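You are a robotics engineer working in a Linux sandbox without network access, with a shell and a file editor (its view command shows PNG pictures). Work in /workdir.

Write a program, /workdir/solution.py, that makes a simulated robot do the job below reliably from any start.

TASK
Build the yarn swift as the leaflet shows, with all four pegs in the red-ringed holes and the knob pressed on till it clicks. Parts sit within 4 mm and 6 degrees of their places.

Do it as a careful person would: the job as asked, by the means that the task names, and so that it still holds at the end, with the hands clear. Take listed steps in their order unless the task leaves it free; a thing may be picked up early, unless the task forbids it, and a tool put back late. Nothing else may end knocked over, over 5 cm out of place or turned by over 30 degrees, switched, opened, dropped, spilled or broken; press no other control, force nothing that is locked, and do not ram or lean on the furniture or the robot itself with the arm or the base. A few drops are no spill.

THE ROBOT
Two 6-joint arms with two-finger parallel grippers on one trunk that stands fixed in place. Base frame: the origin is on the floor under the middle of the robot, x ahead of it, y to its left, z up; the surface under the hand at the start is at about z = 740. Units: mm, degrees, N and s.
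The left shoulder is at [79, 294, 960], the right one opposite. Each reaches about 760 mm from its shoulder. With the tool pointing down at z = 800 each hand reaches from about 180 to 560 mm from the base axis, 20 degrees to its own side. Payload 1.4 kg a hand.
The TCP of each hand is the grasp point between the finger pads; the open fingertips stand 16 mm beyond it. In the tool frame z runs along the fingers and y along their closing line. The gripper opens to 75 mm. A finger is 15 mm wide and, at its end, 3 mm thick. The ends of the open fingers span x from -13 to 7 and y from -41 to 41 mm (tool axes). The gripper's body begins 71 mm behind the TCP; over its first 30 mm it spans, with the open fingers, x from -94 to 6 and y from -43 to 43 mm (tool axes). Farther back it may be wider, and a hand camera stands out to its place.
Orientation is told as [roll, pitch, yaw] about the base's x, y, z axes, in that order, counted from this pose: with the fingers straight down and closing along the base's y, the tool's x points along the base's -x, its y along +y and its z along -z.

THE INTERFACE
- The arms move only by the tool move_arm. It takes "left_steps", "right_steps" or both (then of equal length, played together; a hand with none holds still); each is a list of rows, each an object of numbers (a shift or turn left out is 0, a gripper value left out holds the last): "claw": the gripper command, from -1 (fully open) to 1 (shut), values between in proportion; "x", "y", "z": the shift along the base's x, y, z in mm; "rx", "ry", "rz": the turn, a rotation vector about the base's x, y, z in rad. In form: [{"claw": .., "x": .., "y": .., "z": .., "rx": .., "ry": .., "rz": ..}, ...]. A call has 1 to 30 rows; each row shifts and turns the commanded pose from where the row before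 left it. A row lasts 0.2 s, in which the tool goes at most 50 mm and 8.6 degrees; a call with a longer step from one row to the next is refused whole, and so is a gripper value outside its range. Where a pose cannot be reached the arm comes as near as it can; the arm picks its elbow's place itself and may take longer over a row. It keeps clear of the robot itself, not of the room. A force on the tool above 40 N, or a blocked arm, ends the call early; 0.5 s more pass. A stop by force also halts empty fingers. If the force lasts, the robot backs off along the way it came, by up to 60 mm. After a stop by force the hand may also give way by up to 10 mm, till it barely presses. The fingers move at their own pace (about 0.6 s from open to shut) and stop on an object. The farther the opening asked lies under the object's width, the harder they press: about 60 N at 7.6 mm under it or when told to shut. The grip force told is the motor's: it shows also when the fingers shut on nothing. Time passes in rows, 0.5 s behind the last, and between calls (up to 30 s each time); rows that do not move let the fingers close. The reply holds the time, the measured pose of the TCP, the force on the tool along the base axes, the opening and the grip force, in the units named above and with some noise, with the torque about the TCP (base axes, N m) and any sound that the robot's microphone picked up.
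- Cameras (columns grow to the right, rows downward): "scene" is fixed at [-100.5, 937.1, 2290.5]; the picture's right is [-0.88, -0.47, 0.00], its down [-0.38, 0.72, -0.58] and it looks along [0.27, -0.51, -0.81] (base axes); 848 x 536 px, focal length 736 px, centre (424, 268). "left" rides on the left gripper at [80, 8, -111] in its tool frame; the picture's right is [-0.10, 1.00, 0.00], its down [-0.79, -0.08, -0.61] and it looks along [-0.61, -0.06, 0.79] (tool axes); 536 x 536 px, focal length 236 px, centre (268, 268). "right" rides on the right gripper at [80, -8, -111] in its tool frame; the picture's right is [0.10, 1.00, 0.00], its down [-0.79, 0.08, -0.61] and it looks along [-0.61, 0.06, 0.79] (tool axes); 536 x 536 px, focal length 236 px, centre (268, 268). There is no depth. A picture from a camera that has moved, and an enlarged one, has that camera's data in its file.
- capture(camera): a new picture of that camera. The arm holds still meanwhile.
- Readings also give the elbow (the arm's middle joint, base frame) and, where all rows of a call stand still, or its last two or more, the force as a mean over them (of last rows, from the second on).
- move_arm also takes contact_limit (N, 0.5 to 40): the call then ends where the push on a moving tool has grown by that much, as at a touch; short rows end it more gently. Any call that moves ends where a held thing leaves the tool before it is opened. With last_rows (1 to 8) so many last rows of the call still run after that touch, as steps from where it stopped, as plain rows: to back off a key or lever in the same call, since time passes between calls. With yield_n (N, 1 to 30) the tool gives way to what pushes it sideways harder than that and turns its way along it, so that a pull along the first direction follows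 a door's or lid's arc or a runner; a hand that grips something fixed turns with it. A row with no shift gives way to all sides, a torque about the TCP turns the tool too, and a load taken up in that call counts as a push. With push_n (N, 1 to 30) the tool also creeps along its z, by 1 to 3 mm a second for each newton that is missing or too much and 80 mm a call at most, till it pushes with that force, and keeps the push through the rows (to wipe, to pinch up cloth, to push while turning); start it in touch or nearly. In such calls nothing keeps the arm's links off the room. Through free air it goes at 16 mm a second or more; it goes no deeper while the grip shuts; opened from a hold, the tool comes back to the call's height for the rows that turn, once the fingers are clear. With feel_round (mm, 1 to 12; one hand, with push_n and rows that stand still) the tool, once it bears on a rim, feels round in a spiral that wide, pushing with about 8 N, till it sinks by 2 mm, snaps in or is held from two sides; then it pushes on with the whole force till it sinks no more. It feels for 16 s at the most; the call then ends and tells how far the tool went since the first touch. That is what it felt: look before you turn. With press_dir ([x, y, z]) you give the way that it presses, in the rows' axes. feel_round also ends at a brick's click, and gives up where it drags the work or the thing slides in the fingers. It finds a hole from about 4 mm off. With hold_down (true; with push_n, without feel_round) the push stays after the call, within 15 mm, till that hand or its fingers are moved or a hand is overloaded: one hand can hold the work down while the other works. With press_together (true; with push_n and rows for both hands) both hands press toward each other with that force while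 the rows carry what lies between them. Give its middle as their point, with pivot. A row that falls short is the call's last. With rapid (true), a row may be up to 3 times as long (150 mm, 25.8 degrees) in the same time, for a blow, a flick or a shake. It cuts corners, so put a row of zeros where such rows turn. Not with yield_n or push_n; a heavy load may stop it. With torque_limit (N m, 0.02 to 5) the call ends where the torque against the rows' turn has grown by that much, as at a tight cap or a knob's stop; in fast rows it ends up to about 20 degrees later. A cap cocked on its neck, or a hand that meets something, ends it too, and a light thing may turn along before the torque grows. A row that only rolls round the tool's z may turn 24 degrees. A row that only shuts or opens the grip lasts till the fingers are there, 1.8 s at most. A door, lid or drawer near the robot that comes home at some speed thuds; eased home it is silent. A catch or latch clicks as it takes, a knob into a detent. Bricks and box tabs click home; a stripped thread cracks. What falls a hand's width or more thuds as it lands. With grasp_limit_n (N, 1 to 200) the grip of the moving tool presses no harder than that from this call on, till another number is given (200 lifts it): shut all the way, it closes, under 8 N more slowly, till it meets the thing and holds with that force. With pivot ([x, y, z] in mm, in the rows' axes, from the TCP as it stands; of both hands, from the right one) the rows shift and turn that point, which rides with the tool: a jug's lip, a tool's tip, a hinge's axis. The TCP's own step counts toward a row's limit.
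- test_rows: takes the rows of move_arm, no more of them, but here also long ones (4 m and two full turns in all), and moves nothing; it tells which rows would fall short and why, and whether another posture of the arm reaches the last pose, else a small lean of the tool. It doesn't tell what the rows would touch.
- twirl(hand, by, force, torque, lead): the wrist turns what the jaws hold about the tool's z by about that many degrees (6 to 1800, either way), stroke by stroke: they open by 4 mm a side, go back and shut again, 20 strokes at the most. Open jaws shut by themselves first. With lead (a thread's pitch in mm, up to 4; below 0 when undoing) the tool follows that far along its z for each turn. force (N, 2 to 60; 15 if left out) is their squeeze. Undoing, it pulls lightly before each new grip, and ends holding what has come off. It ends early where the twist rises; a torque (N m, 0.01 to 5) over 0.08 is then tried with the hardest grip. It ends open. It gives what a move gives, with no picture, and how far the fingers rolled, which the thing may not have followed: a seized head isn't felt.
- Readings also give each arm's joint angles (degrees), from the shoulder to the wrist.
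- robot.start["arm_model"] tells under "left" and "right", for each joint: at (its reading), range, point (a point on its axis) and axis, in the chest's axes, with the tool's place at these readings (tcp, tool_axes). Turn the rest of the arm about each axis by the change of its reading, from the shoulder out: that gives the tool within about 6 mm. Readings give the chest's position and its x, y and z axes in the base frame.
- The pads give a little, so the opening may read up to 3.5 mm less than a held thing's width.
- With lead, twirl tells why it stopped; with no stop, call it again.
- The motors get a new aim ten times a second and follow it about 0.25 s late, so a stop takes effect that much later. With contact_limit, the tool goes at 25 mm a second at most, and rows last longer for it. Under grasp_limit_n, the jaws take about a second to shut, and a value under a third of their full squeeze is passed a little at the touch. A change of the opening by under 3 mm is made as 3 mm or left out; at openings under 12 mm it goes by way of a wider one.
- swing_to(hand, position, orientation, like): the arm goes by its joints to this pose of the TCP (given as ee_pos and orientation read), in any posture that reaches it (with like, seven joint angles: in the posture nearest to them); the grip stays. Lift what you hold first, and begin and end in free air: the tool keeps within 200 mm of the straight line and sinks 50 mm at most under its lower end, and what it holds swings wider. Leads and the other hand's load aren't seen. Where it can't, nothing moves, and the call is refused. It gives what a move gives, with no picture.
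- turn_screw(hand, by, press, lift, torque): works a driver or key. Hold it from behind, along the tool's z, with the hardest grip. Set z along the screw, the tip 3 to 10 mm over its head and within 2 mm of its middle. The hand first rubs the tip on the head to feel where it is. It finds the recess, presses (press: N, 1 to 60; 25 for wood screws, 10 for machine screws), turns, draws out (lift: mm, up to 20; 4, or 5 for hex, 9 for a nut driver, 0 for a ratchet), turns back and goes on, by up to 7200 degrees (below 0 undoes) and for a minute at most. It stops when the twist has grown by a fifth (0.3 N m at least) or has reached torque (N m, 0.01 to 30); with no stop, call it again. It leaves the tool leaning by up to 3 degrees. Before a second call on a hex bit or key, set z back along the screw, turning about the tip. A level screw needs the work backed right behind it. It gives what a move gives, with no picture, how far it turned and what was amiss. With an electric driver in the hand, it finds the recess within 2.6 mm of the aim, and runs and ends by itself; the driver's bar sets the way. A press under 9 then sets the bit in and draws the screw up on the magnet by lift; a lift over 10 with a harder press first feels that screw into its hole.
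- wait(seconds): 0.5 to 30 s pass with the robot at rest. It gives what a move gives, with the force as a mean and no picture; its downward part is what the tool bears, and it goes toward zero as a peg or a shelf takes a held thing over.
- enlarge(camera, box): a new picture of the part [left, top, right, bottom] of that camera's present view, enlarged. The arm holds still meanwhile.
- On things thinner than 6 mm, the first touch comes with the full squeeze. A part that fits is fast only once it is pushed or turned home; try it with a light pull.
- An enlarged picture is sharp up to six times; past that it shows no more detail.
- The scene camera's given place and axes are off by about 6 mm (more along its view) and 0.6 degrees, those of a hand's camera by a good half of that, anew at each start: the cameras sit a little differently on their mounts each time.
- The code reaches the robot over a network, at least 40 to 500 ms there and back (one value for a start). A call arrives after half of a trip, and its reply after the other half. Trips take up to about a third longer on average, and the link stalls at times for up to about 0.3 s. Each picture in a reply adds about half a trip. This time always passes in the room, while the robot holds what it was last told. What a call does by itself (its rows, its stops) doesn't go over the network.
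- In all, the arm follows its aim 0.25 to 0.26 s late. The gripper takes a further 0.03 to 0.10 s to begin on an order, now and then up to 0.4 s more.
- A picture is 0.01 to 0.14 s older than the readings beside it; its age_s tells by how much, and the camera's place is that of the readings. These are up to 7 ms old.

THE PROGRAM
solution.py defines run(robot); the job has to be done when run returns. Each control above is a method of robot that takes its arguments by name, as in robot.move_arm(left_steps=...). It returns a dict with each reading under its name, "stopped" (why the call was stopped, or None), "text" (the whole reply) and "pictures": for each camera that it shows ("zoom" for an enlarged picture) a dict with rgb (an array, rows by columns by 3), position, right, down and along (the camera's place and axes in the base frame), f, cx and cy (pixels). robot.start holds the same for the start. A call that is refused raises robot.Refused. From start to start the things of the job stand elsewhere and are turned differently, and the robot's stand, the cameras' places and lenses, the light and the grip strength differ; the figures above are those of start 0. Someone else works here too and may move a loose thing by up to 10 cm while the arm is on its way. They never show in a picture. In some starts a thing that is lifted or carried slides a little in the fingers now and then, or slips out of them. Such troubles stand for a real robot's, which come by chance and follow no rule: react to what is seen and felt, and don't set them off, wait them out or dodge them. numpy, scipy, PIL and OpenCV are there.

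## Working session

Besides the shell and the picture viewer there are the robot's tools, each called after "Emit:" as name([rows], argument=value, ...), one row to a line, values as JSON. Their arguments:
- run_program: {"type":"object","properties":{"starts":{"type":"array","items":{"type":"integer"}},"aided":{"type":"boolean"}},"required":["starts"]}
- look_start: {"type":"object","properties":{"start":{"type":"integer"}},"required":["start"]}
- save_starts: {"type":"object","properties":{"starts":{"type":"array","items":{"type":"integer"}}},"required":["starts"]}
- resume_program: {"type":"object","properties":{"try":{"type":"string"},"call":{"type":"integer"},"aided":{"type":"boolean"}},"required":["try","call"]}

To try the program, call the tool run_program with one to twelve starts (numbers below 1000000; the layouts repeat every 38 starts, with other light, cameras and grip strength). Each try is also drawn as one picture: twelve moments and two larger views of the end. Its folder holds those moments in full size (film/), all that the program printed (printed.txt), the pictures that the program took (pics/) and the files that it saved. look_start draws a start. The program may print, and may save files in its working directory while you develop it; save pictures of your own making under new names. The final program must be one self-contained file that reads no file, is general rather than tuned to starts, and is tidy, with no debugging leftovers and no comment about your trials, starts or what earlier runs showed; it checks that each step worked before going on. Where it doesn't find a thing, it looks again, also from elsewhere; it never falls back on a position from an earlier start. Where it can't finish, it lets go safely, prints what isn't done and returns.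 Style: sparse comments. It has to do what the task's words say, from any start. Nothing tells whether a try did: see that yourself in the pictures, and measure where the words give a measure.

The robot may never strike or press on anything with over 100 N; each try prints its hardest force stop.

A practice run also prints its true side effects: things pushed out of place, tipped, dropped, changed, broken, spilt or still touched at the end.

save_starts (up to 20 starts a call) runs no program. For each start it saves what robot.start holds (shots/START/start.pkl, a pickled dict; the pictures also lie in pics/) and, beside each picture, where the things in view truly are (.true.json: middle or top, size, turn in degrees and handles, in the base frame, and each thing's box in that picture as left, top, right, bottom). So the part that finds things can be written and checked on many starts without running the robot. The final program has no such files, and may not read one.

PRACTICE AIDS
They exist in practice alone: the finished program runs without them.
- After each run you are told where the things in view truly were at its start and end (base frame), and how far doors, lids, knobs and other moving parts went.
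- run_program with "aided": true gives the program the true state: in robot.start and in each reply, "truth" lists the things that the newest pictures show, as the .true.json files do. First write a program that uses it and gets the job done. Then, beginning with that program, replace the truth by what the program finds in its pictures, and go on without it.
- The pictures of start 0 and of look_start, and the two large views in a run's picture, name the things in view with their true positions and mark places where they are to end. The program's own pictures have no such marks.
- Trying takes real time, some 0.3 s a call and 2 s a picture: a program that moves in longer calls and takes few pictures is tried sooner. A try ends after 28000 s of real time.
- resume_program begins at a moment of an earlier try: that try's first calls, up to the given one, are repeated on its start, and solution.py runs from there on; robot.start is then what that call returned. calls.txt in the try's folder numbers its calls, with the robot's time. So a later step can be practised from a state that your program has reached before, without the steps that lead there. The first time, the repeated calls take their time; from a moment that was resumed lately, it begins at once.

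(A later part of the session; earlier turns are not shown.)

View /workdir/pics/b.png

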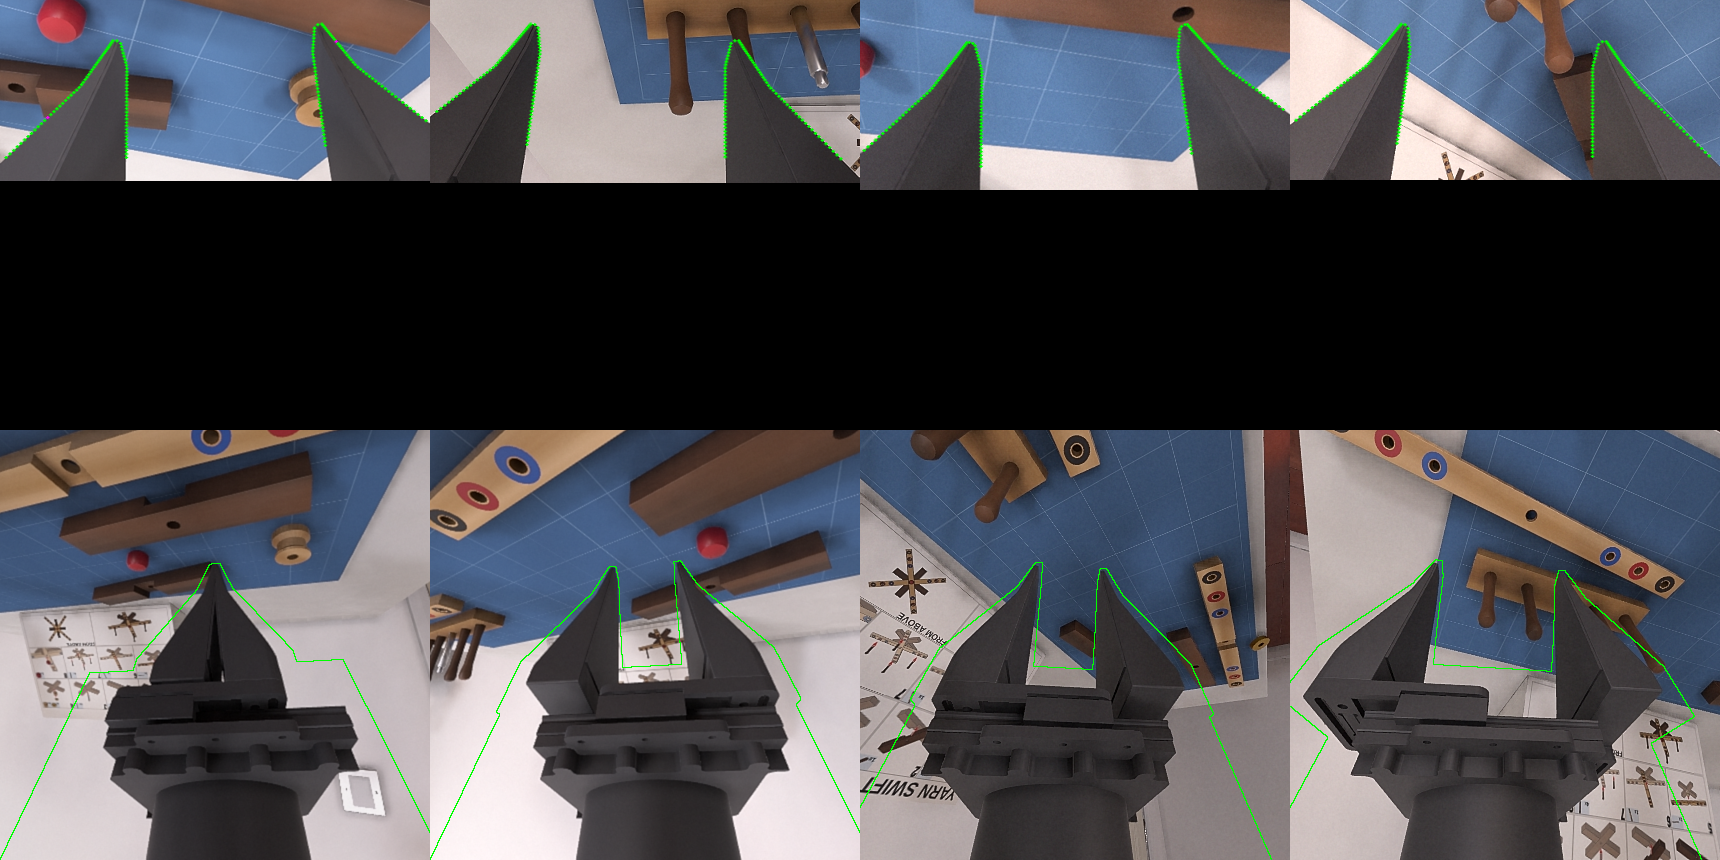

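```bash
cd /workdir && ls && wc -l src/* && cat src/10_geom.py src/20_kin.py
```

```text
cal.pkl
dev.py
dev_rec.py
ex1.py
ex2.py
ex3.py
ex_base.py
grid.py
kin.py
mont.py
mounts.pkl
pics
runs
shots
solution.py
src
start0
t1.py
t10.py
t11.py
t12.py
t2.py
t3.py
t4.py
t5.py
t6.py
t7.py
t8.py
t9.py
views.pkl
   90 src/10_geom.py
  127 src/20_kin.py
  117 src/30_grid.py
  181 src/40_shapes.py
  151 src/50_arm.py
  666 total
"""Builds the yarn swift. Lengths are mm in the frame of the board's printed grid, z = 0 on its top."""
import cv2
import numpy as np
from scipy.spatial import ConvexHull
from scipy.spatial.transform import Rotation

HANDS = ('left', 'right')
DOWN = np.diag([-1., 1., -1.])
UP = np.array([0., 0., 1.])
DEG = np.pi / 180
norm = np.linalg.norm
inv = np.linalg.inv


class Failed(Exception):
    pass


def rot(v):
    v = np.asarray(v, float)
    a = norm(v, axis=-1)[..., None, None] + 1e-12
    K = np.zeros(v.shape + (3,))
    K[..., [2, 0, 1], [1, 2, 0]] = v
    K = (K - np.swapaxes(K, -1, -2)) / a
    return np.eye(3) + np.sin(a) * K + (1 - np.cos(a)) * (K @ K)


def rotvec(R):
    return Rotation.from_matrix(R).as_rotvec()


def rz(deg):
    return rot(UP * deg * DEG)


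def pose(R=np.eye(3), p=(0, 0, 0)):
    R, p = np.asarray(R, float), np.asarray(p, float)
    M = np.zeros(np.broadcast_shapes(R.shape[:-2], p.shape[:-1]) + (4, 4))
    M[..., :3, :3], M[..., :3, 3], M[..., 3, 3] = R, p, 1
    return M


def flat(x, y, z=0., yaw=0.):
    return pose(rz(yaw), (x, y, z))


def apply(M, X):
    return np.asarray(X, float) @ M[:3, :3].T + M[:3, 3]


def shifted(M, d):
    return pose(M[:3, :3], M[:3, 3] + d)


def nudged(M, x, about=None):
    about = M[:3, 3] if about is None else about
    R = rot(x[3:6])
    return pose(R @ M[:3, :3], R @ (M[:3, 3] - about) + about + x[:3])


def gap(A, B):
    """Shift and turn that take pose B to pose A."""
    return np.concatenate([A[..., :3, 3] - B[..., :3, 3],
                           rotvec(A[..., :3, :3] @ np.swapaxes(B[..., :3, :3], -1, -2))], -1)


def unit(v):
    return v / (norm(v, axis=-1, keepdims=True) + 1e-12)


def orthonormal(R):
    u, _, v = np.linalg.svd(R)
    return u @ v


def wrap(a, period=360.):
    return (a + period / 2) % period - period / 2


def yaw_of(M):
    return np.arctan2(M[1, 0], M[0, 0]) / DEG


def tilt_of(M):
    return np.arccos(np.clip(M[2, 2], -1, 1)) / DEG


def skew(v):
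    return np.cross(np.eye(3), v)


JOINTS = [0, 1, 3, 4, 5, 6]
POSE_WEIGHT = np.array([1, 1, 1, 200, 200, 200.])


class Chain:
    """An arm's nominal kinematics in the base frame."""

    def __init__(self, start, hand):
        m = start['arm_model'][hand]
        chest = np.array(start['chest position'])
        self.zero = np.array(m['at'])[JOINTS] * DEG
        self.low, self.high = np.array(m['range'])[JOINTS].T * DEG
        self.point = np.array(m['point'])[JOINTS] + chest
        self.axis = unit(np.array(m['axis'])[JOINTS])
        self.tool = pose(orthonormal(np.array(m['tool_axes']).T), np.array(m['tcp']) + chest)

    def frames(self, q):
        R = rot(self.axis * (q - self.zero)[..., None])
        steps = pose(R, self.point - np.einsum('...ij,...j->...i', R, self.point))
        M = steps[..., 0, :, :]
        links = [M]
        for j in range(1, 6):
            M = M @ steps[..., j, :, :]
            links.append(M)
        links = np.stack(links, -3)
        axes = np.einsum('...ij,...j->...i', links[..., :3, :3], self.axis)
        points = np.einsum('...ij,...j->...i', links[..., :3, :3], self.point) + links[..., :3, 3]
        return M @ self.tool, axes, points

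    def fk(self, q):
        return self.frames(q)[0]

    def jacobian(self, q):
        M, axes, points = self.frames(q)
        return M, np.swapaxes(np.concatenate([np.cross(axes, M[..., None, :3, 3] - points), axes], -1), -1, -2)

    def ik(self, M, q, rounds=40):
        q = np.broadcast_to(q, M.shape[:-2] + (6,)).copy()
        for _ in range(rounds):
            F, J = self.jacobian(q)
            e = gap(M, F) * POSE_WEIGHT
            if np.abs(e).max() < 2e-3:
                break
            Jt = np.swapaxes(J, -1, -2) * POSE_WEIGHT
            d = np.linalg.solve(Jt @ np.swapaxes(Jt, -1, -2) + 10 * np.eye(6), Jt @ e[..., None])[..., 0]
            q = np.clip(q + d / np.maximum(1, np.abs(d).max(-1, keepdims=True) / .35), self.low, self.high)
        return q, np.abs(e).max(-1)

    def gravity(self, q):
        M, axes, P = self.frames(q)
        hand = M[..., :3, 3] + M[..., :3, :3] @ np.array([-40., 0, -105])
        masses = ((2, (P[..., 1, :] + P[..., 2, :]) / 2, 1.2), (3, (P[..., 2, :] + P[..., 3, :]) / 2, 1.),
                  (4, (P[..., 3, :] + P[..., 4, :]) / 2, .45), (5, P[..., 5, :], .4), (6, hand, .8))
        torque = np.zeros(q.shape)
        for n, x, kg in masses:
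            torque[..., :n] -= (axes * np.cross(x[..., None, :] - P, UP)).sum(-1)[..., :n] * kg * 9.81e-3
        return torque


def nominal_mount(hand):
    s = 1 if hand == 'left' else -1
    axes = [[-.0978 * s, .9952, 0], [-.7869, -.0774 * s, -.6123], [-.6093, -.0599 * s, .7906]]
    return pose(orthonormal(np.array(axes).T), (80, 8 * s, -111))


class Calibration:
    """Learns from the hand cameras where the board lies and how the links differ from the motors' readings."""
    # per arm: joint offsets, camera turn and shift, flex under weight, play by direction, play by weight
    MEAN = np.r_[np.zeros(12), 0, .05, .03, .3, 0, 0, -.12, -.04, 0, -.04, -.08, -.04, 0, 0, 0, .13, .2, 0]
    SPREAD = np.r_[1.2, 1, 1, 3, 2, 3, [.4] * 3, 3, 3, 5, .01, .05, .08, .3, .5, .01, [.05] * 6, .01, .05, .05, .1, .15, .05]

    def __init__(self, chains, board):
        self.chains, self.guess = chains, board
        self.mean = np.r_[np.zeros(6), self.MEAN, self.MEAN]
        self.spread = np.r_[25, 25, 4, .3, .5, 2, self.SPREAD, self.SPREAD]
        self.x = self.mean.copy()
        self.views = {h: [] for h in HANDS}

    def own(self, hand):
        first = 6 + 30 * HANDS.index(hand)
        return np.arange(first, first + 30)

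    def board(self, x=None):
        x = self.x if x is None else x
        return self.guess @ pose(rot(x[..., 3:6] * DEG), x[..., :3])

    def bend(self, hand, torque, way, x=None):
        a = (self.x if x is None else x)[..., self.own(hand)]
        return (a[..., :6] + a[..., 12:18] * torque + a[..., 18:24] * way + a[..., 24:] * np.tanh(torque / .1)) * DEG

    def mount(self, hand, x=None):
        a = (self.x if x is None else x)[..., self.own(hand)]
        return nominal_mount(hand) @ pose(rot(a[..., 6:9] * DEG), a[..., 9:12])

    def camera(self, hand, q, way, torque=None, x=None):
        chain = self.chains[hand]
        torque = chain.gravity(q) if torque is None else torque
        return inv(self.board(x)) @ chain.fk(q + self.bend(hand, torque, way, x)) @ self.mount(hand, x)

    def motors(self, hand, camera, q):
        chain = self.chains[hand]
        link, miss = chain.ik(self.board() @ camera @ inv(self.mount(hand)), q)
        return link - self.bend(hand, chain.gravity(link), 0), miss

    def learn(self, hand, q, way, C, info):
        noise = inv(info) + np.diag(np.r_[.4, .4, .3, [.08 * DEG] * 3] ** 2)
        views = self.views[hand]
        views[:] = [v for v in views if np.abs(v[0] - q).max() > 2 * DEG][-45:]
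        views.append((q, way.copy(), self.chains[hand].gravity(q), C, np.linalg.cholesky(inv(noise)).T))
        for _ in range(3 if len(views) < 6 else 1):
            H = np.diag(self.spread ** -2.)
            g = (self.mean - self.x) / self.spread ** 2
            for h in HANDS:
                if not self.views[h]:
                    continue
                qs, ways, torques, Cs, Ls = map(np.array, zip(*self.views[h]))
                free = np.r_[np.arange(6), self.own(h)]
                xs = np.vstack([self.x, self.x + 1e-3 * np.eye(len(self.x))[free]])[:, None]
                E = self.camera(h, qs, ways, torques, xs)
                r = np.einsum('nij,knj->kni', Ls, gap(E.reshape(-1, 4, 4), np.tile(Cs, (len(E), 1, 1))).reshape(len(E), -1, 6))
                w = 1 / np.sqrt(1 + (r[0] ** 2).sum(1, keepdims=True) / 40) if len(qs) > 5 else 1
                J = ((r[1:] - r[0]) * w).reshape(len(free), -1) / 1e-3
                H[np.ix_(free, free)] += J @ J.T
                g[free] -= J @ (r[0] * w).ravel()
            self.x = self.x + np.linalg.solve(H, g)
```

```bash
cd /workdir && cat src/30_grid.py src/40_shapes.py
```

```text
GRID_LINE = np.array([25., 0.])
BOARD_HALF = np.array([185., 480.])


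def blue_mask(rgb):
    r, g, b = np.moveaxis(rgb.astype('f4') + 4, -1, 0)
    return (b > 1.27 * r) & (g > 1.07 * r) & (b > 1.08 * g) & (b < 1.75 * g)


def sample(image, uv):
    p = (uv.reshape(-1, 2) - .5).astype('f4')
    n = len(p)
    p = np.vstack([p, np.zeros((256 - n % 256, 2), 'f4')]).reshape(-1, 256, 2)
    out = cv2.remap(image, p[..., 0], p[..., 1], cv2.INTER_LINEAR, borderMode=cv2.BORDER_REPLICATE)
    return out.reshape((-1,) + image.shape[2:])[:n].reshape(uv.shape[:-1] + image.shape[2:])


class View:
    """A picture with its camera's pose C in the board's frame."""

    def __init__(self, picture, C, camera):
        self.rgb, self.f, self.C, self.camera = picture['rgb'], picture['f'], C, camera
        self.centre = np.array([picture['cx'], picture['cy']])
        self.size = np.array(self.rgb.shape[1::-1])
        self.info = self.tones = None
        self.screens = []

    def project(self, X):
        c = (np.asarray(X, float) - self.C[:3, 3]) @ self.C[:3, :3]
        return c[..., :2] / np.maximum(c[..., 2:], 1) * self.f + self.centre

    def depth(self, X):
        return (X - self.C[:3, 3]) @ self.C[:3, 2]

    def rays(self, uv):
        return np.concatenate([(uv - self.centre) / self.f, np.ones(uv.shape[:-1] + (1,))], -1)

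    def on_plane(self, uv, z=0.):
        w = self.rays(uv) @ self.C[:3, :3].T
        t = (z - self.C[2, 3]) / np.minimum(w[..., 2:], -1e-3)
        return self.C[:3, 3] + w * t

    def inside(self, uv, margin=0):
        return ((uv > margin) & (uv < self.size - margin)).all(-1)

    def line_points(self):
        """Points on thin light lines in blue surroundings, with their normals and contrast."""
        s = float(np.clip(.35 * self.f * max(.5, -self.C[2, 2]) / self.C[2, 3], 1, 3))
        g = cv2.GaussianBlur(np.log(self.rgb[..., :2].astype('f4').mean(-1) + 8), (0, 0), s)
        gx, gy, xx, yy, xy = [cv2.Sobel(g, -1, i, j, scale=k) for i, j, k in
                              ((1, 0, 1 / 8), (0, 1, 1 / 8), (2, 0, 1 / 4), (0, 2, 1 / 4), (1, 1, 1 / 4))]
        sxx, syy, sxy = [cv2.GaussianBlur(m, (0, 0), .7 * s) for m in (xx, yy, xy)]
        angle = np.arctan2(-2 * sxy, syy - sxx) / 2
        nx, ny = np.cos(angle), np.sin(angle)
        curve = xx * nx * nx + 2 * xy * nx * ny + yy * ny * ny
        t = -(gx * nx + gy * ny) / np.minimum(curve, -1e-9)
        blue = blue_mask(cv2.GaussianBlur(self.rgb, (0, 0), 1.5 * s))
        noise = 1.48 * np.median(np.abs(curve[blue])) if blue.any() else 1
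        ok = blue & (np.abs(t) < .55) & (-curve > max(2.2 * noise, .004 / s ** 2))
        n = np.c_[nx[ok], ny[ok]]
        uv = np.argwhere(ok)[:, ::-1] + .5 + n * t[ok][:, None]
        d, blue = 3 * s + .5, blue.astype('f4')
        left, right = sample(g, uv + n * d), sample(g, uv - n * d)
        height = sample(g, uv) - np.maximum(left, right)
        good = ((sample(blue, uv + n * (d + 1)) > .9) & (sample(blue, uv - n * (d + 1)) > .9) & (height > .01)
                & (np.abs(left - right) < height + .01) & self.inside(uv, d))
        return uv[good], n[good], height[good]

    def locate(self, wide=False):
        """Corrects the camera's pose by the grid lines; tells whether that worked."""
        uv, n, height = self.line_points()
        X = self.on_plane(uv)
        run = np.abs(self.on_plane(uv + n[:, ::-1] * [-1, 1]) - X)[:, :2]
        keep = (run.min(1) < .45 * run.max(1)) & (self.depth(X) < max(600, 2.2 * self.C[2, 3]))
        if keep.sum() < 60:
            return False
        rays, axis = self.rays(uv[keep]), run.argmin(1)[keep]
        strength = np.minimum(height[keep] / np.median(height[keep]), 1.5)
        C = self.coarse_pose(rays, axis, strength) if wide else self.C.copy()
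        prior = np.diag([.02] * 3 + [300.] * 3) if wide else np.diag([.3] * 3 + [2e4] * 3)
        first, each = C.copy(), np.arange(len(rays))
        for scale in [8, 8, 5, 5] * wide + [4, 3, 2, 2, 1, 1, .6, .4, .3, .3, .3]:
            w = rays @ C[:3, :3].T
            t = -C[2, 3] / np.minimum(w[:, 2], -1e-3)
            lever = w * t[:, None]
            r = wrap(C[axis, 3] + lever[each, axis] - GRID_LINE[axis], 50)
            G = np.eye(3)[axis]
            G[:, 2] = t * w[each, axis] / C[2, 3]
            J = np.c_[G, np.cross(lever, G)]
            sigma = np.hypot(.3 * norm(G, axis=1) * t / self.f, .04)
            weight = strength / (1 + (r / np.maximum(scale, 1.5 * sigma)) ** 2) ** 2 / sigma ** 2 / 8
            H = J.T @ (J * weight[:, None]) + prior
            C = nudged(C, -np.linalg.solve(H, J.T @ (weight * r) + prior @ gap(C, first)))
        on_line = np.abs(r) < np.maximum(.4, 2.5 * sigma)
        if on_line.mean() < .45 or min(on_line[axis == k].sum() for k in (0, 1)) < 25:
            return False
        self.C, self.info = C, H
        return True

    def coarse_pose(self, rays, axis, strength):
        pick = np.linspace(0, len(rays) - 1, 700).astype(int)
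        rays, axis, strength, C = rays[pick], axis[pick], strength[pick], self.C
        steps = np.arange(-7.5, 8, 2.5) * DEG * min(1, 400 / C[2, 3])
        Rs = rot(np.stack(np.meshgrid(steps, steps, steps), -1).reshape(-1, 3)) @ C[:3, :3]
        w = np.einsum('kij,nj->kni', Rs, rays)
        slope = np.where(axis == 0, w[..., 0], w[..., 1]) / np.maximum(-w[..., 2], .05)
        best = None
        for z in C[2, 3] + np.arange(-14, 15, 7):
            waves = np.exp(2j * np.pi * slope * z / 50) * strength
            sums = np.stack([waves[:, axis == k].sum(1) for k in (0, 1)], 1)
            k = np.abs(sums).sum(1).argmax()
            if best is None or np.abs(sums[k]).sum() > np.abs(best[0]).sum():
                best = sums[k], Rs[k], z
        xy = C[:2, 3] + wrap(GRID_LINE - np.angle(best[0]) * 25 / np.pi - C[:2, 3], 50)
        return pose(best[1], np.r_[xy, best[2]])



def box(low, high):
    """A convex solid as rows (normal, offset) with normal . x <= offset inside."""
    return np.c_[np.r_[np.eye(3), -np.eye(3)], np.r_[high, np.negative(low)]]


def hull(points):
    return np.unique(np.round(ConvexHull(points).equations, 4), axis=0) * [1, 1, 1, -1]


def placed(solid, M):
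    n = solid[:, :3] @ M[:3, :3].T
    return np.c_[n, solid[:, 3] + n @ M[:3, 3]]


def circle(n):
    a = (np.arange(n) + .5) * 2 * np.pi / n
    return np.c_[np.cos(a), np.sin(a), np.zeros(n)]


def hidden(X, eye, solids, grow):
    out = np.zeros(len(X), bool)
    for solid in solids:
        room = solid[:, 3] + grow - solid[:, :3] @ eye
        rate = (X - eye) @ solid[:, :3].T
        t = room / np.where(np.abs(rate) < 1e-9, 1e-9, rate)
        out |= np.where(rate < 0, t, 0).max(1) < np.where(rate < 0, 1, np.minimum(t, 1)).min(1)
    return out


class Shape:
    """Edges to be seen and convex solids, in a frame at the middle of the underside."""

    def __init__(self, colour, lines=(), circles=(), profile=(), solids=()):
        self.colour, self.lines, self.circles = colour, np.array(lines, float), list(circles)
        self.profile, self.solids = np.array(profile, float), list(solids)
        for (r0, z0, _), (r1, z1, _) in zip(self.profile[:-1], self.profile[1:]):
            if z1 > z0:
                self.solids.append(hull(np.r_[circle(20) * r0 + UP * z0, circle(20) * r1 + UP * z1]))
        if len(self.profile):
            r, z = self.profile[:, :2].max(0)
            self.size = np.array([2 * r, 2 * r, z])
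        else:
            self.size = np.ptp(self.lines.reshape(-1, 3), axis=0)
        self.round = len(self.profile) > 0

    def contour(self, eye, step):
        """Points on the edges and on the outline seen from eye, with their directions and edge numbers."""
        pieces = []

        def line(a, b):
            n = max(1, int(norm(b - a) / step))
            pieces.append((a + (b - a) * (np.arange(n)[:, None] + .5) / n, np.tile(unit(b - a), (n, 1))))

        for a, b in self.lines:
            line(a, b)
        for x, z, r in self.circles:
            e = circle(max(10, int(2 * np.pi * r / step)))
            pieces.append((e * r + [x, 0, z], np.cross(UP, e)))
        slopes = unit(np.diff(self.profile[:, :2], axis=0)[:, ::-1] * [1, -1]) if self.round else ()
        for i in range(1, len(slopes)):
            r, z, crease = self.profile[i]
            e = circle(max(10, int(2 * np.pi * r / step)))
            X = e * r + UP * z
            below, above = [((e * nr + UP * nz) * (eye - X)).sum(1) > 0 for nr, nz in slopes[i - 1:i + 1]]
            shown = (below != above) | (below & (crease > 0))
            pieces.append((X[shown], np.cross(UP, e)[shown]))
        for (nr, nz), (r0, z0, _), (r1, z1, _) in zip(slopes, self.profile[:-1], self.profile[1:]):
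            c = (nr * r0 - nz * (eye[2] - z0)) / (nr * norm(eye[:2]) + 1e-9)
            for s in (1, -1):
                if abs(c) < 1 and z1 > z0:
                    a = np.arctan2(eye[1], eye[0]) + s * np.arccos(c)
                    e = np.array([np.cos(a), np.sin(a), 0])
                    line(e * r0 + UP * z0, e * r1 + UP * z1)
                else:
                    pieces.append((np.zeros((0, 3)), np.zeros((0, 3))))
        X, D = [np.concatenate(p) for p in zip(*pieces)]
        number = np.concatenate([np.full(len(p[0]), i) for i, p in enumerate(pieces)])
        seen = ~hidden(X, eye, self.solids, -.12)
        return X[seen], D[seen], number[seen]


def bar(colour, length, width, height, notch=0., up=True, circles=()):
    a, b, n, h = length / 2, width / 2, notch / 2, height
    side = [(-a, 0), (a, 0), (a, h)] + [(n, h), (n, h / 2), (-n, h / 2), (-n, h)] * (notch > 0) + [(-a, h)]
    side = [(x, z if up else h - z) for x, z in side]
    lines = [((x, -b, z), (x, b, z)) for x, z in side]
    lines += [((x, y, z), (u, y, w)) for y in (-b, b) for (x, z), (u, w) in zip(side, side[1:] + side[:1])]
    solids = [box((-a, -b, 0), (-n, b, h)), box((n, -b, 0), (a, b, h)),
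              box((-a, -b, 0 if up else h / 2), (a, b, h / 2 if up else h))]
    return Shape(colour, lines, circles, solids=solids)


def turned(colour, profile, bore=0.):
    top = profile[-1][1]
    return Shape(colour, circles=[(0, top, bore / 2)] * (bore > 0), profile=[(0, 0, 0)] + profile + [(0, top, 0)])


RED_HOLE = 155.
RINGS = [(s * x, 18, r) for s in (1, -1) for x in (110, RED_HOLE, 200) for r in (13, 6.5, 5.2)]
PEGS = ('peg 1', 'peg 2', 'peg 3', 'peg 4')
SHAPES = {
    'lower foot': bar('dark', 240, 40, 24, 41, True, [(0, 12, 6.5)]),
    'upper foot': bar('dark', 240, 40, 24, 41, False, [(0, 24, 6.5)]),
    'lower arm': bar('light', 440, 32, 18, 33, True, [(0, 9, 6.5)] + RINGS),
    'upper arm': bar('light', 440, 32, 18, 33, False, [(0, 18, 6.5)] + RINGS),
    'block': bar('light', 250, 50, 20),
    'riser': turned('light', [(21, 0, 1), (21, 8, 1), (16, 13, 1), (16, 23, 1), (19, 26, 1), (19, 30, 1)], 13),
    'ring': turned('brass', [(17.5, 0, 1), (17.5, 8, 1)], 13),
    'knob': turned('red', [(11, 0, 0), (14, 3, 0), (14, 15, 0), (10, 22, 1)]),
    'spindle': turned('steel', [(4.8, 0, 0), (6, 1.5, 0), (6, 77, 0), (5.4, 78, 1), (4, 78, 0), (4, 87.5, 0), (3, 89, 1)]),
    'peg': turned('dark', [(3.5, 0, 0), (4.6, 1.5, 0), (4.6, 13, 0), (8, 13, 0), (8.1, 16, 0), (7, 30, 0), (7, 80, 0),
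                           (9, 96, 0), (7, 102, 1), (1, 104, 0)]),
}
SHAPES.update({name: SHAPES['peg'] for name in PEGS})


def edge_candidates(view, uv, normal, reach):
    """Offsets and strengths of the three clearest edges along each normal."""
    if view.tones is None:
        view.tones = cv2.GaussianBlur(np.log(view.rgb.astype('f4') + 20), (0, 0), .7)
    offsets = np.arange(-reach - 2, reach + 3)
    along = normal[:, ::-1] * [-1, 1]
    points = uv[:, None] + offsets[:, None] * normal[:, None]
    tones = np.mean([sample(view.tones, points + k * along[:, None]) for k in (-1.5, 0, 1.5)], 0)
    slope = (tones[:, 2:] - tones[:, :-2]) / 2
    mean = slope.mean(-1, keepdims=True)
    g = np.sqrt(mean[..., 0] ** 2 + 3 * ((slope - mean) ** 2).mean(-1))
    a, b, c = g[:, :-2], g[:, 1:-1], g[:, 2:]
    peak = np.where((b > a) & (b >= c), b, 0)
    where = offsets[2:-2] + np.clip((a - c) / np.minimum(2 * (a - 2 * b + c), -1e-6), -.5, .5)
    best = np.argsort(-peak, 1)[:, :3]
    return np.take_along_axis(where, best, 1), np.take_along_axis(peak, best, 1)


class Fit:
    def __init__(self, M, info, support, count, marks):
        self.M, self.info, self.support, self.count, self.marks = M, info, support, count, marks


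def fit(shape, M, spread, views, others=(), reach=4.):
    """The pose near M at which the shape's edges match the views. spread: mm and degrees, or an information matrix."""
    prior = np.diag((np.array(spread) * ([1] * 3 + [DEG] * 3)) ** -2.) if np.ndim(spread) == 1 else spread
    first, H, marks = M, prior, []
    for width in (reach, max(reach / 2.5, .8), .5):
        marks = []
        for view in views:
            eye = view.C[:3, 3]
            per_mm = view.f / max(60, np.sort(view.depth(apply(M, shape.size * [[.3, 0, 1], [0, 0, .5], [-.3, 0, 1]])))[0])
            X, D, number = shape.contour(apply(inv(M), eye), max(4 / per_mm, shape.size.max() / 250))
            P = apply(M, X)
            uv = view.project(P)
            run = view.project(P + D @ M[:3, :3].T) - uv
            ok = view.inside(uv, 4) & (view.depth(P) > 40) & (norm(run, axis=1) > .25 * view.f / view.depth(P))
            ok[ok] = ~(hidden(P[ok], eye, others, -.2) | hidden(P[ok], eye, view.screens, .8))
            if ok.sum() < 4:
                continue
            normal = unit(run[ok])[:, ::-1] * [1, -1]
            soft = max(width * per_mm, 2.5)
            where, strength = edge_candidates(view, uv[ok], normal, int(1.3 * soft + 1))
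            marks.append(dict(view=view, X=X[ok], uv=uv[ok], normal=normal, where=where, number=number[ok], soft=soft,
                              trust=strength ** 2 / (strength ** 2 + .03 ** 2) * (1 + np.minimum(strength, .2) * 5) / 2))
        for anneal in (.6, .45, .35, .3, .3):
            H, g = prior.copy(), prior @ gap(M, first)
            for m in marks:
                view, P = m['view'], apply(M, m['X'])
                uv, n = view.project(P), m['normal']
                r = ((uv - m['uv']) * n).sum(1)[:, None] - m['where']
                w = m['trust'] * np.exp(-r ** 2 / (2 * (anneal * m['soft']) ** 2))
                total = w.sum(1) + 1e-9
                m['miss'], m['weight'] = (w * r).sum(1) / total, total / (total + .15)
                G = np.c_[n * view.f, -((uv - view.centre) * n).sum(1)] / view.depth(P)[:, None] @ view.C[:3, :3].T
                J = np.c_[G, np.cross(P - M[:3, 3], G)]
                weight = m['weight'] / (.3 * m['soft']) ** 2 / 4
                H += J.T @ (J * weight[:, None])
                g += J.T @ (weight * m['miss'])
            M = nudged(M, -np.linalg.solve(H, g))
    count = sum(len(m['X']) for m in marks)
    return Fit(M, H, sum(m['weight'].sum() for m in marks) / max(count, 1), count, marks)
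```

```bash
cd /workdir && cat src/50_arm.py dev_rec.py dev.py mont.py t12.py
```

```text
STICK = np.array([.35, 1.3, .9, .6, .55, .55]) * DEG
PLAY = .12 * DEG


def picture_pose(picture):
    return pose(orthonormal(np.array([picture[k] for k in ('right', 'down', 'along')]).T), picture['position'])


def tool_pose(p, yaw=0., lean=0., side=0.):
    """Fingers down at p, turned by yaw, leaning ahead by lean and toward their closing line by side."""
    return pose(rz(yaw) @ rot([0, -lean * DEG, 0]) @ rot([side * DEG, 0, 0]) @ DOWN, p)


def blend(A, B, s):
    d = gap(B, A) * np.asarray(s, float)[:, None]
    return pose(rot(d[:, 3:]) @ A[:3, :3], A[:3, 3] + d[:, :3])


class Arm:
    def __init__(self, rig, hand):
        self.rig, self.hand, self.cal, self.chain = rig, hand, rig.cal, rig.cal.chains[hand]
        self.eye = nominal_mount(hand)
        self.q, self.way = self.chain.zero, np.zeros(6)
        self.fix, self.fixed_at = np.zeros(6), self.q
        self.read(rig.robot.start)
        self.aim, self.sent = self.q.copy(), self.chain.fk(self.q)
        self.edges = np.array([-STICK, STICK])

    def read(self, reply):
        h = self.hand
        R = Rotation.from_euler('xyz', reply[h + '_orientation'], degrees=True).as_matrix() @ DOWN
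        told = np.array(reply[h + '_joint angles'])[JOINTS] * DEG
        M, J = self.chain.jacobian(told)
        w = np.r_[[1 / .1] * 3, [1 / (.05 * DEG)] * 3] ** 2
        e = gap(pose(R, reply[h + '_ee_pos']), M)
        q = told + np.linalg.solve(J.T @ (J * w[:, None]) + np.eye(6) / (.04 * DEG) ** 2, J.T @ (w * e))
        self.way = np.clip(self.way + (q - self.q) / PLAY, -1, 1)
        self.q, self.opening = q, reply[h + '_opening']

    def correction(self, q):
        return self.fix * np.exp(-(np.abs(q - self.fixed_at).max(-1, keepdims=True) / (20 * DEG)) ** 2)

    def camera(self, q=None):
        q = self.q if q is None else q
        return self.cal.camera(self.hand, q + self.correction(q), self.way)

    def tool(self, q=None):
        return self.camera(q) @ inv(self.eye)

    def joints(self, M):
        """Motor angles that put the tool at M, and by how much they miss it."""
        q, miss = self.cal.motors(self.hand, M @ self.eye, self.q)
        return q - self.correction(q), miss

    def send(self, aims, claw=None, **options):
        rows = []
        for M in self.chain.fk(np.array(aims)):
            d = gap(M, self.sent)
            n = int(max(norm(d[:3]) / 48, norm(d[3:]) / .145)) + 1
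            rows += [dict(zip(('x', 'y', 'z', 'rx', 'ry', 'rz'), (d / n).tolist()))] * n
            self.sent = M
        if claw is not None:
            rows = [dict(row, claw=float(claw)) for row in rows]
        self.aim = np.array(aims[-1])
        for i in range(0, len(rows), 30):
            reply = self.rig.call('move_arm', **{self.hand + '_steps': rows[i:i + 30]}, **options)
            if reply['stopped']:
                self.aim, self.sent = self.q.copy(), self.chain.fk(self.q)
                break
        return reply

    def path(self, start, goals, speed):
        poses = []
        for goal in goals:
            d = gap(goal, start)
            n = int(np.ceil(1.25 * max(norm(d[:3]), 330 * norm(d[3:])) / (speed / 5) + .01))
            s = np.arange(1, n + 1) / n
            poses.append(blend(start, goal, s - .25 * np.sin(2 * np.pi * s) / (2 * np.pi)))
            start = goal
        return np.concatenate(poses)

    def move(self, *goals, speed=190, claw=None):
        qs, miss = self.joints(self.path(self.tool(), goals, speed))
        if miss[-1] > 1:
            raise Failed(f'the {self.hand} arm cannot reach there')
        return self.send(list(qs + self.edges.mean(0)) + [qs[-1] + self.edges.mean(0)], claw)

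    def slide(self, goal, moving, rows=2):
        """Moves the chosen joints to goal against their friction, and learns how large that is."""
        before, side = self.q, (goal > self.q).astype(int)
        each = np.arange(6)
        edge = self.edges[side, each]
        start = np.where(moving, self.q + .8 * edge + .2 * self.edges.mean(0), self.q + self.edges.mean(0))
        end = np.where(moving, goal + edge, start)
        self.send([start + (end - start) * s for s in np.linspace(0, 1, rows)] + [end])
        sign = 2 * side - 1
        slid = (self.q - before) * sign > .08 * DEG
        learnt = np.where(slid, edge + .7 * (end - self.q - edge), edge + sign * .12 * STICK)
        self.edges[side, each] = np.where(moving, learnt, edge)

    def settle(self, M, within=.7, tries=5):
        for _ in range(tries):
            e = gap(M, self.tool())
            if norm(e[:3]) < within and norm(e[3:]) < .6 * DEG:
                break
            goal = self.joints(M)[0]
            J = self.chain.jacobian(self.q)[1] * np.array([1, 1, 1, 80, 80, 80])[:, None]
            self.slide(goal, norm(J, axis=0) * np.abs(goal - self.q) > .45 * within)

    def claw(self, opening, **options):
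        return self.send([self.aim], np.clip(1 - opening / 37.5, -1, 1), **options)

    def look(self, at=None, span=None):
        """A picture, enlarged to span mm round the point at, placed by the grid where that shows."""
        view = View(dict(rgb=np.zeros((536, 536, 3)), **self.rig.lens[self.hand]), self.camera(), self.hand)
        view = self.rig.picture(view, at, span)
        views = self.cal.views[self.hand]
        if view.locate(len(views) < 3):
            self.cal.learn(self.hand, self.q, self.way, view.C, view.info)
            link = self.chain.ik(self.cal.board() @ view.C @ inv(self.cal.mount(self.hand)), self.q)[0]
            self.fix = link - self.q - self.cal.bend(self.hand, self.chain.gravity(self.q), self.way)
            self.fixed_at = self.q
        return view


class Rig:
    def __init__(self, robot, board):
        self.robot = robot
        self.lens = {c: {k: p[k] for k in ('f', 'cx', 'cy')} for c, p in robot.start['pictures'].items()}
        self.cal = Calibration({h: Chain(robot.start, h) for h in HANDS}, board)
        self.arms = {h: Arm(self, h) for h in HANDS}

    def call(self, name, **arguments):
        reply = getattr(self.robot, name)(**arguments)
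        for arm in self.arms.values():
            if arm.hand + '_ee_pos' in reply:
                arm.read(reply)
        return reply

    def picture(self, view, at, span):
        half = view.size[1] if at is None else max(view.size[1] / 12, span / 2 * view.f / view.depth(np.asarray(at)))
        if half > .45 * view.size[1]:
            picture = self.call('capture', camera=view.camera)['pictures'][view.camera]
        else:
            half = np.round(half * view.size / view.size[1])
            mid = np.round(np.clip(view.project(at), half, view.size - half))
            box = [int(b) for b in np.r_[mid - half, mid + half]]
            picture = self.call('enlarge', camera=view.camera, box=box)['pictures']['zoom']
        return View(picture, view.C, view.camera)


import pickle, copy
class Recorder:
    def __init__(s, robot):
        s.robot=robot; s.start=robot.start; s.Refused=robot.Refused; s.log=[]; s.notes=[]
        s.log.append(('start',{},s.strip(robot.start)))
    def strip(s,r):
        r=dict(r)
        r['pictures']={c:{k:v for k,v in p.items() if k!='rgb'} for c,p in r.get('pictures',{}).items()}
        return r
    def __getattr__(s,name):
        def f(**k):
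            r=getattr(s.robot,name)(**k); s.log.append((name,k,s.strip(r))); return r
        return f
    def save(s): pickle.dump((s.log,s.notes),open('rec.pkl','wb'))
import glob,pickle,os,re,json,time,sys
import numpy as np, cv2
from PIL import Image
from mont import mont
np.set_printoptions(precision=2,suppress=True,linewidth=170)
def load(d,rgb=True):
    log,notes=pickle.load(open(d+'/rec.pkl','rb'))
    files=sorted(glob.glob(d+'/pics/*.png'),key=lambda f:int(os.path.basename(f).split('_')[0]))
    files=[f for f in files if not os.path.basename(f).startswith('000_')]
    k=0
    for i,(n,a,r) in enumerate(log):
        for c,p in r.get('pictures',{}).items():
            if i==0: p['file']=f'{d}/pics/000_{c}.png'
            else: p['file']=files[k];k+=1
    return log,notes
def pic(log,i,c=None):
    ps=log[i][2]['pictures'];p=dict(ps[c] if c else list(ps.values())[0])
    p['rgb']=np.array(Image.open(p['file']).convert('RGB'));return p
def src(pat='src/*.py'):
    return ''.join(open(f).read() for f in sorted(glob.glob(pat)))
def draw(f,k=0,s=2,pad=30,size=None):
    m=f.marks[k];v=m['view'];uv=v.project(m['X']@f.M[:3,:3].T+f.M[:3,3])
    lo=np.maximum(uv.min(0)-pad,0).astype(int);hi=np.minimum(uv.max(0)+pad,v.size).astype(int)
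    if size: s=size/(hi-lo).max()
    im=cv2.resize(v.rgb[lo[1]:hi[1],lo[0]:hi[0]],None,fx=s,fy=s,interpolation=cv2.INTER_CUBIC)
    for p,w in zip((uv-lo)*s-.5,m['weight']): cv2.circle(im,tuple(int(x) for x in p*16),16,(0,255,0) if w>.5 else (255,0,255),-1,cv2.LINE_AA,4)
    return Image.fromarray(im)
import sys
from PIL import Image
def mont(files,out,cols=2,w=None):
    ims=[Image.open(f).convert('RGB') if isinstance(f,str) else f for f in files]
    if w: ims=[i.resize((w,int(i.height*w/i.width)),Image.LANCZOS) for i in ims]
    W=max(i.width for i in ims);H=max(i.height for i in ims)
    M=Image.new('RGB',(W*cols,H*((len(ims)+cols-1)//cols)))
    for k,i in enumerate(ims): M.paste(i,((k%cols)*W,(k//cols)*H))
    M.save(out)
if __name__=='__main__':
    mont(sys.argv[4:],sys.argv[1],int(sys.argv[2]),int(sys.argv[3]) or None)
from dev import *
exec(src())
from scipy.optimize import least_squares
data=pickle.load(open('views.pkl','rb'))
# tip front inner, tip back inner, tip front outer, knee, shoulder, back end
pts=np.array([[5,.3,16],[-5.3,.3,16],[5,2.6,16],[3.6,8.6,-8],[3,24,-42],[-30,1.5,-14.]])
pairs=[(0,1),(0,2),(2,3),(3,4),(1,5)]
def fingers(pts,o):
    L=[[pts[k]*[1,s,1]+[0,s*o/2,0] for k in ab] for s in(1,-1) for ab in pairs]
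    return Shape('x',L,solids=[])
runs=[(h,mounts[h],[v for v in V if v[2]==h and v[0]['f']>300 and v[3]>30]) for s,V,t,mounts in data for h in HANDS]
cur=[m for h,m,_ in runs]
for it in range(4):
    obs=[];ims=[]
    for k,(h,m0,Vs) in enumerate(runs):
        for j,(p,C,_,o,*_) in enumerate(Vs[:8]):
            v=View(p,cur[k],h);f=fit(fingers(pts,o),np.eye(4),[1.5]*3+[.2]*3,[v],reach=3 if it<2 else 1.5);m=f.marks[0]
            if j==1: ims.append(draw(f,size=430))
            uv=v.project(apply(f.M,m['X']))-m['normal']*m['miss'][:,None];ok=m['weight']>.6
            obs.append((k,v,o,uv[ok],m['number'][ok]))
    def res(x):
        P=x[:18].reshape(6,3);r=[(P-pts0).ravel()/3];ms=[]
        for k,(h,m0,_) in enumerate(runs):
            d=x[18+6*k:24+6*k];ms.append(m0@pose(rot(d[3:]*DEG),d[:3]));r.append(d/[.6,.6,.6,.15,.15,.15])
        for k,v,o,uv,num in obs:
            v.C=ms[k];L=v.project(np.array([[P[i]*[1,s,1]+[0,s*o/2,0] for i in ab] for s in(1,-1) for ab in pairs]))[num]
            t=unit(L[:,1]-L[:,0]);d=uv-L[:,0];r.append((d[:,0]*t[:,1]-d[:,1]*t[:,0])/1.5)
        res.ms=ms;return np.concatenate(r)
    if it==0: pts0=pts.copy()
    sol=least_squares(res,np.r_[pts.ravel(),np.zeros(48)],loss='soft_l1',f_scale=.5,max_nfev=15);res(sol.x);cur=res.ms;pts=sol.x[:18].reshape(6,3)
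    print(it,np.std(sol.fun)*1.5,pts.round(1).tolist())
print(sol.x[18:].reshape(8,6))
pickle.dump(cur,open('mounts.pkl','wb'))
# screen overlay
def gripper_solids(o):
    F=np.array([[5,0,16],[-5.5,0,16],[5,2.6,16],[-5.5,2.6,16],[4,9,-8],[-26,9,-8],[4,0,-8],[-26,0,-8]])
    G=np.array([[4,9,-8],[-26,9,-8],[4,0,-8],[-26,0,-8],[5,1,-64],[5,30,-52],[5,30,-71],[-94,1,-64],[-94,30,-64],[-55,1,-36]])
    return [hull(P*[1,s,1]+[0,s*o/2,0]) for P in(F,G) for s in(1,-1)]+[box((-94,-45,-150),(8,45,-60))]
for s,V,t,mounts in data[:1]:
    for p,C,h,o,*_ in [v for v in V if v[0]['f']<300][:2]+[v for v in V if v[0]['f']<300][-3:-1]:
        v=View(p,mounts[h],h);uv=np.stack(np.meshgrid(np.arange(536),np.arange(536)),-1).reshape(-1,2)+.5
        X=v.C[:3,3]+v.rays(uv)@v.C[:3,:3].T*500;hm=hidden(X,v.C[:3,3],gripper_solids(o),.8).reshape(536,536).astype('u1')
        im=p['rgb'].copy();im[cv2.morphologyEx(hm,cv2.MORPH_GRADIENT,np.ones((2,2)))>0]=(0,255,0);ims.append(Image.fromarray(im[106:,53:483]))
mont(ims[:4]+ims[8:],'pics/b.png',4)
```

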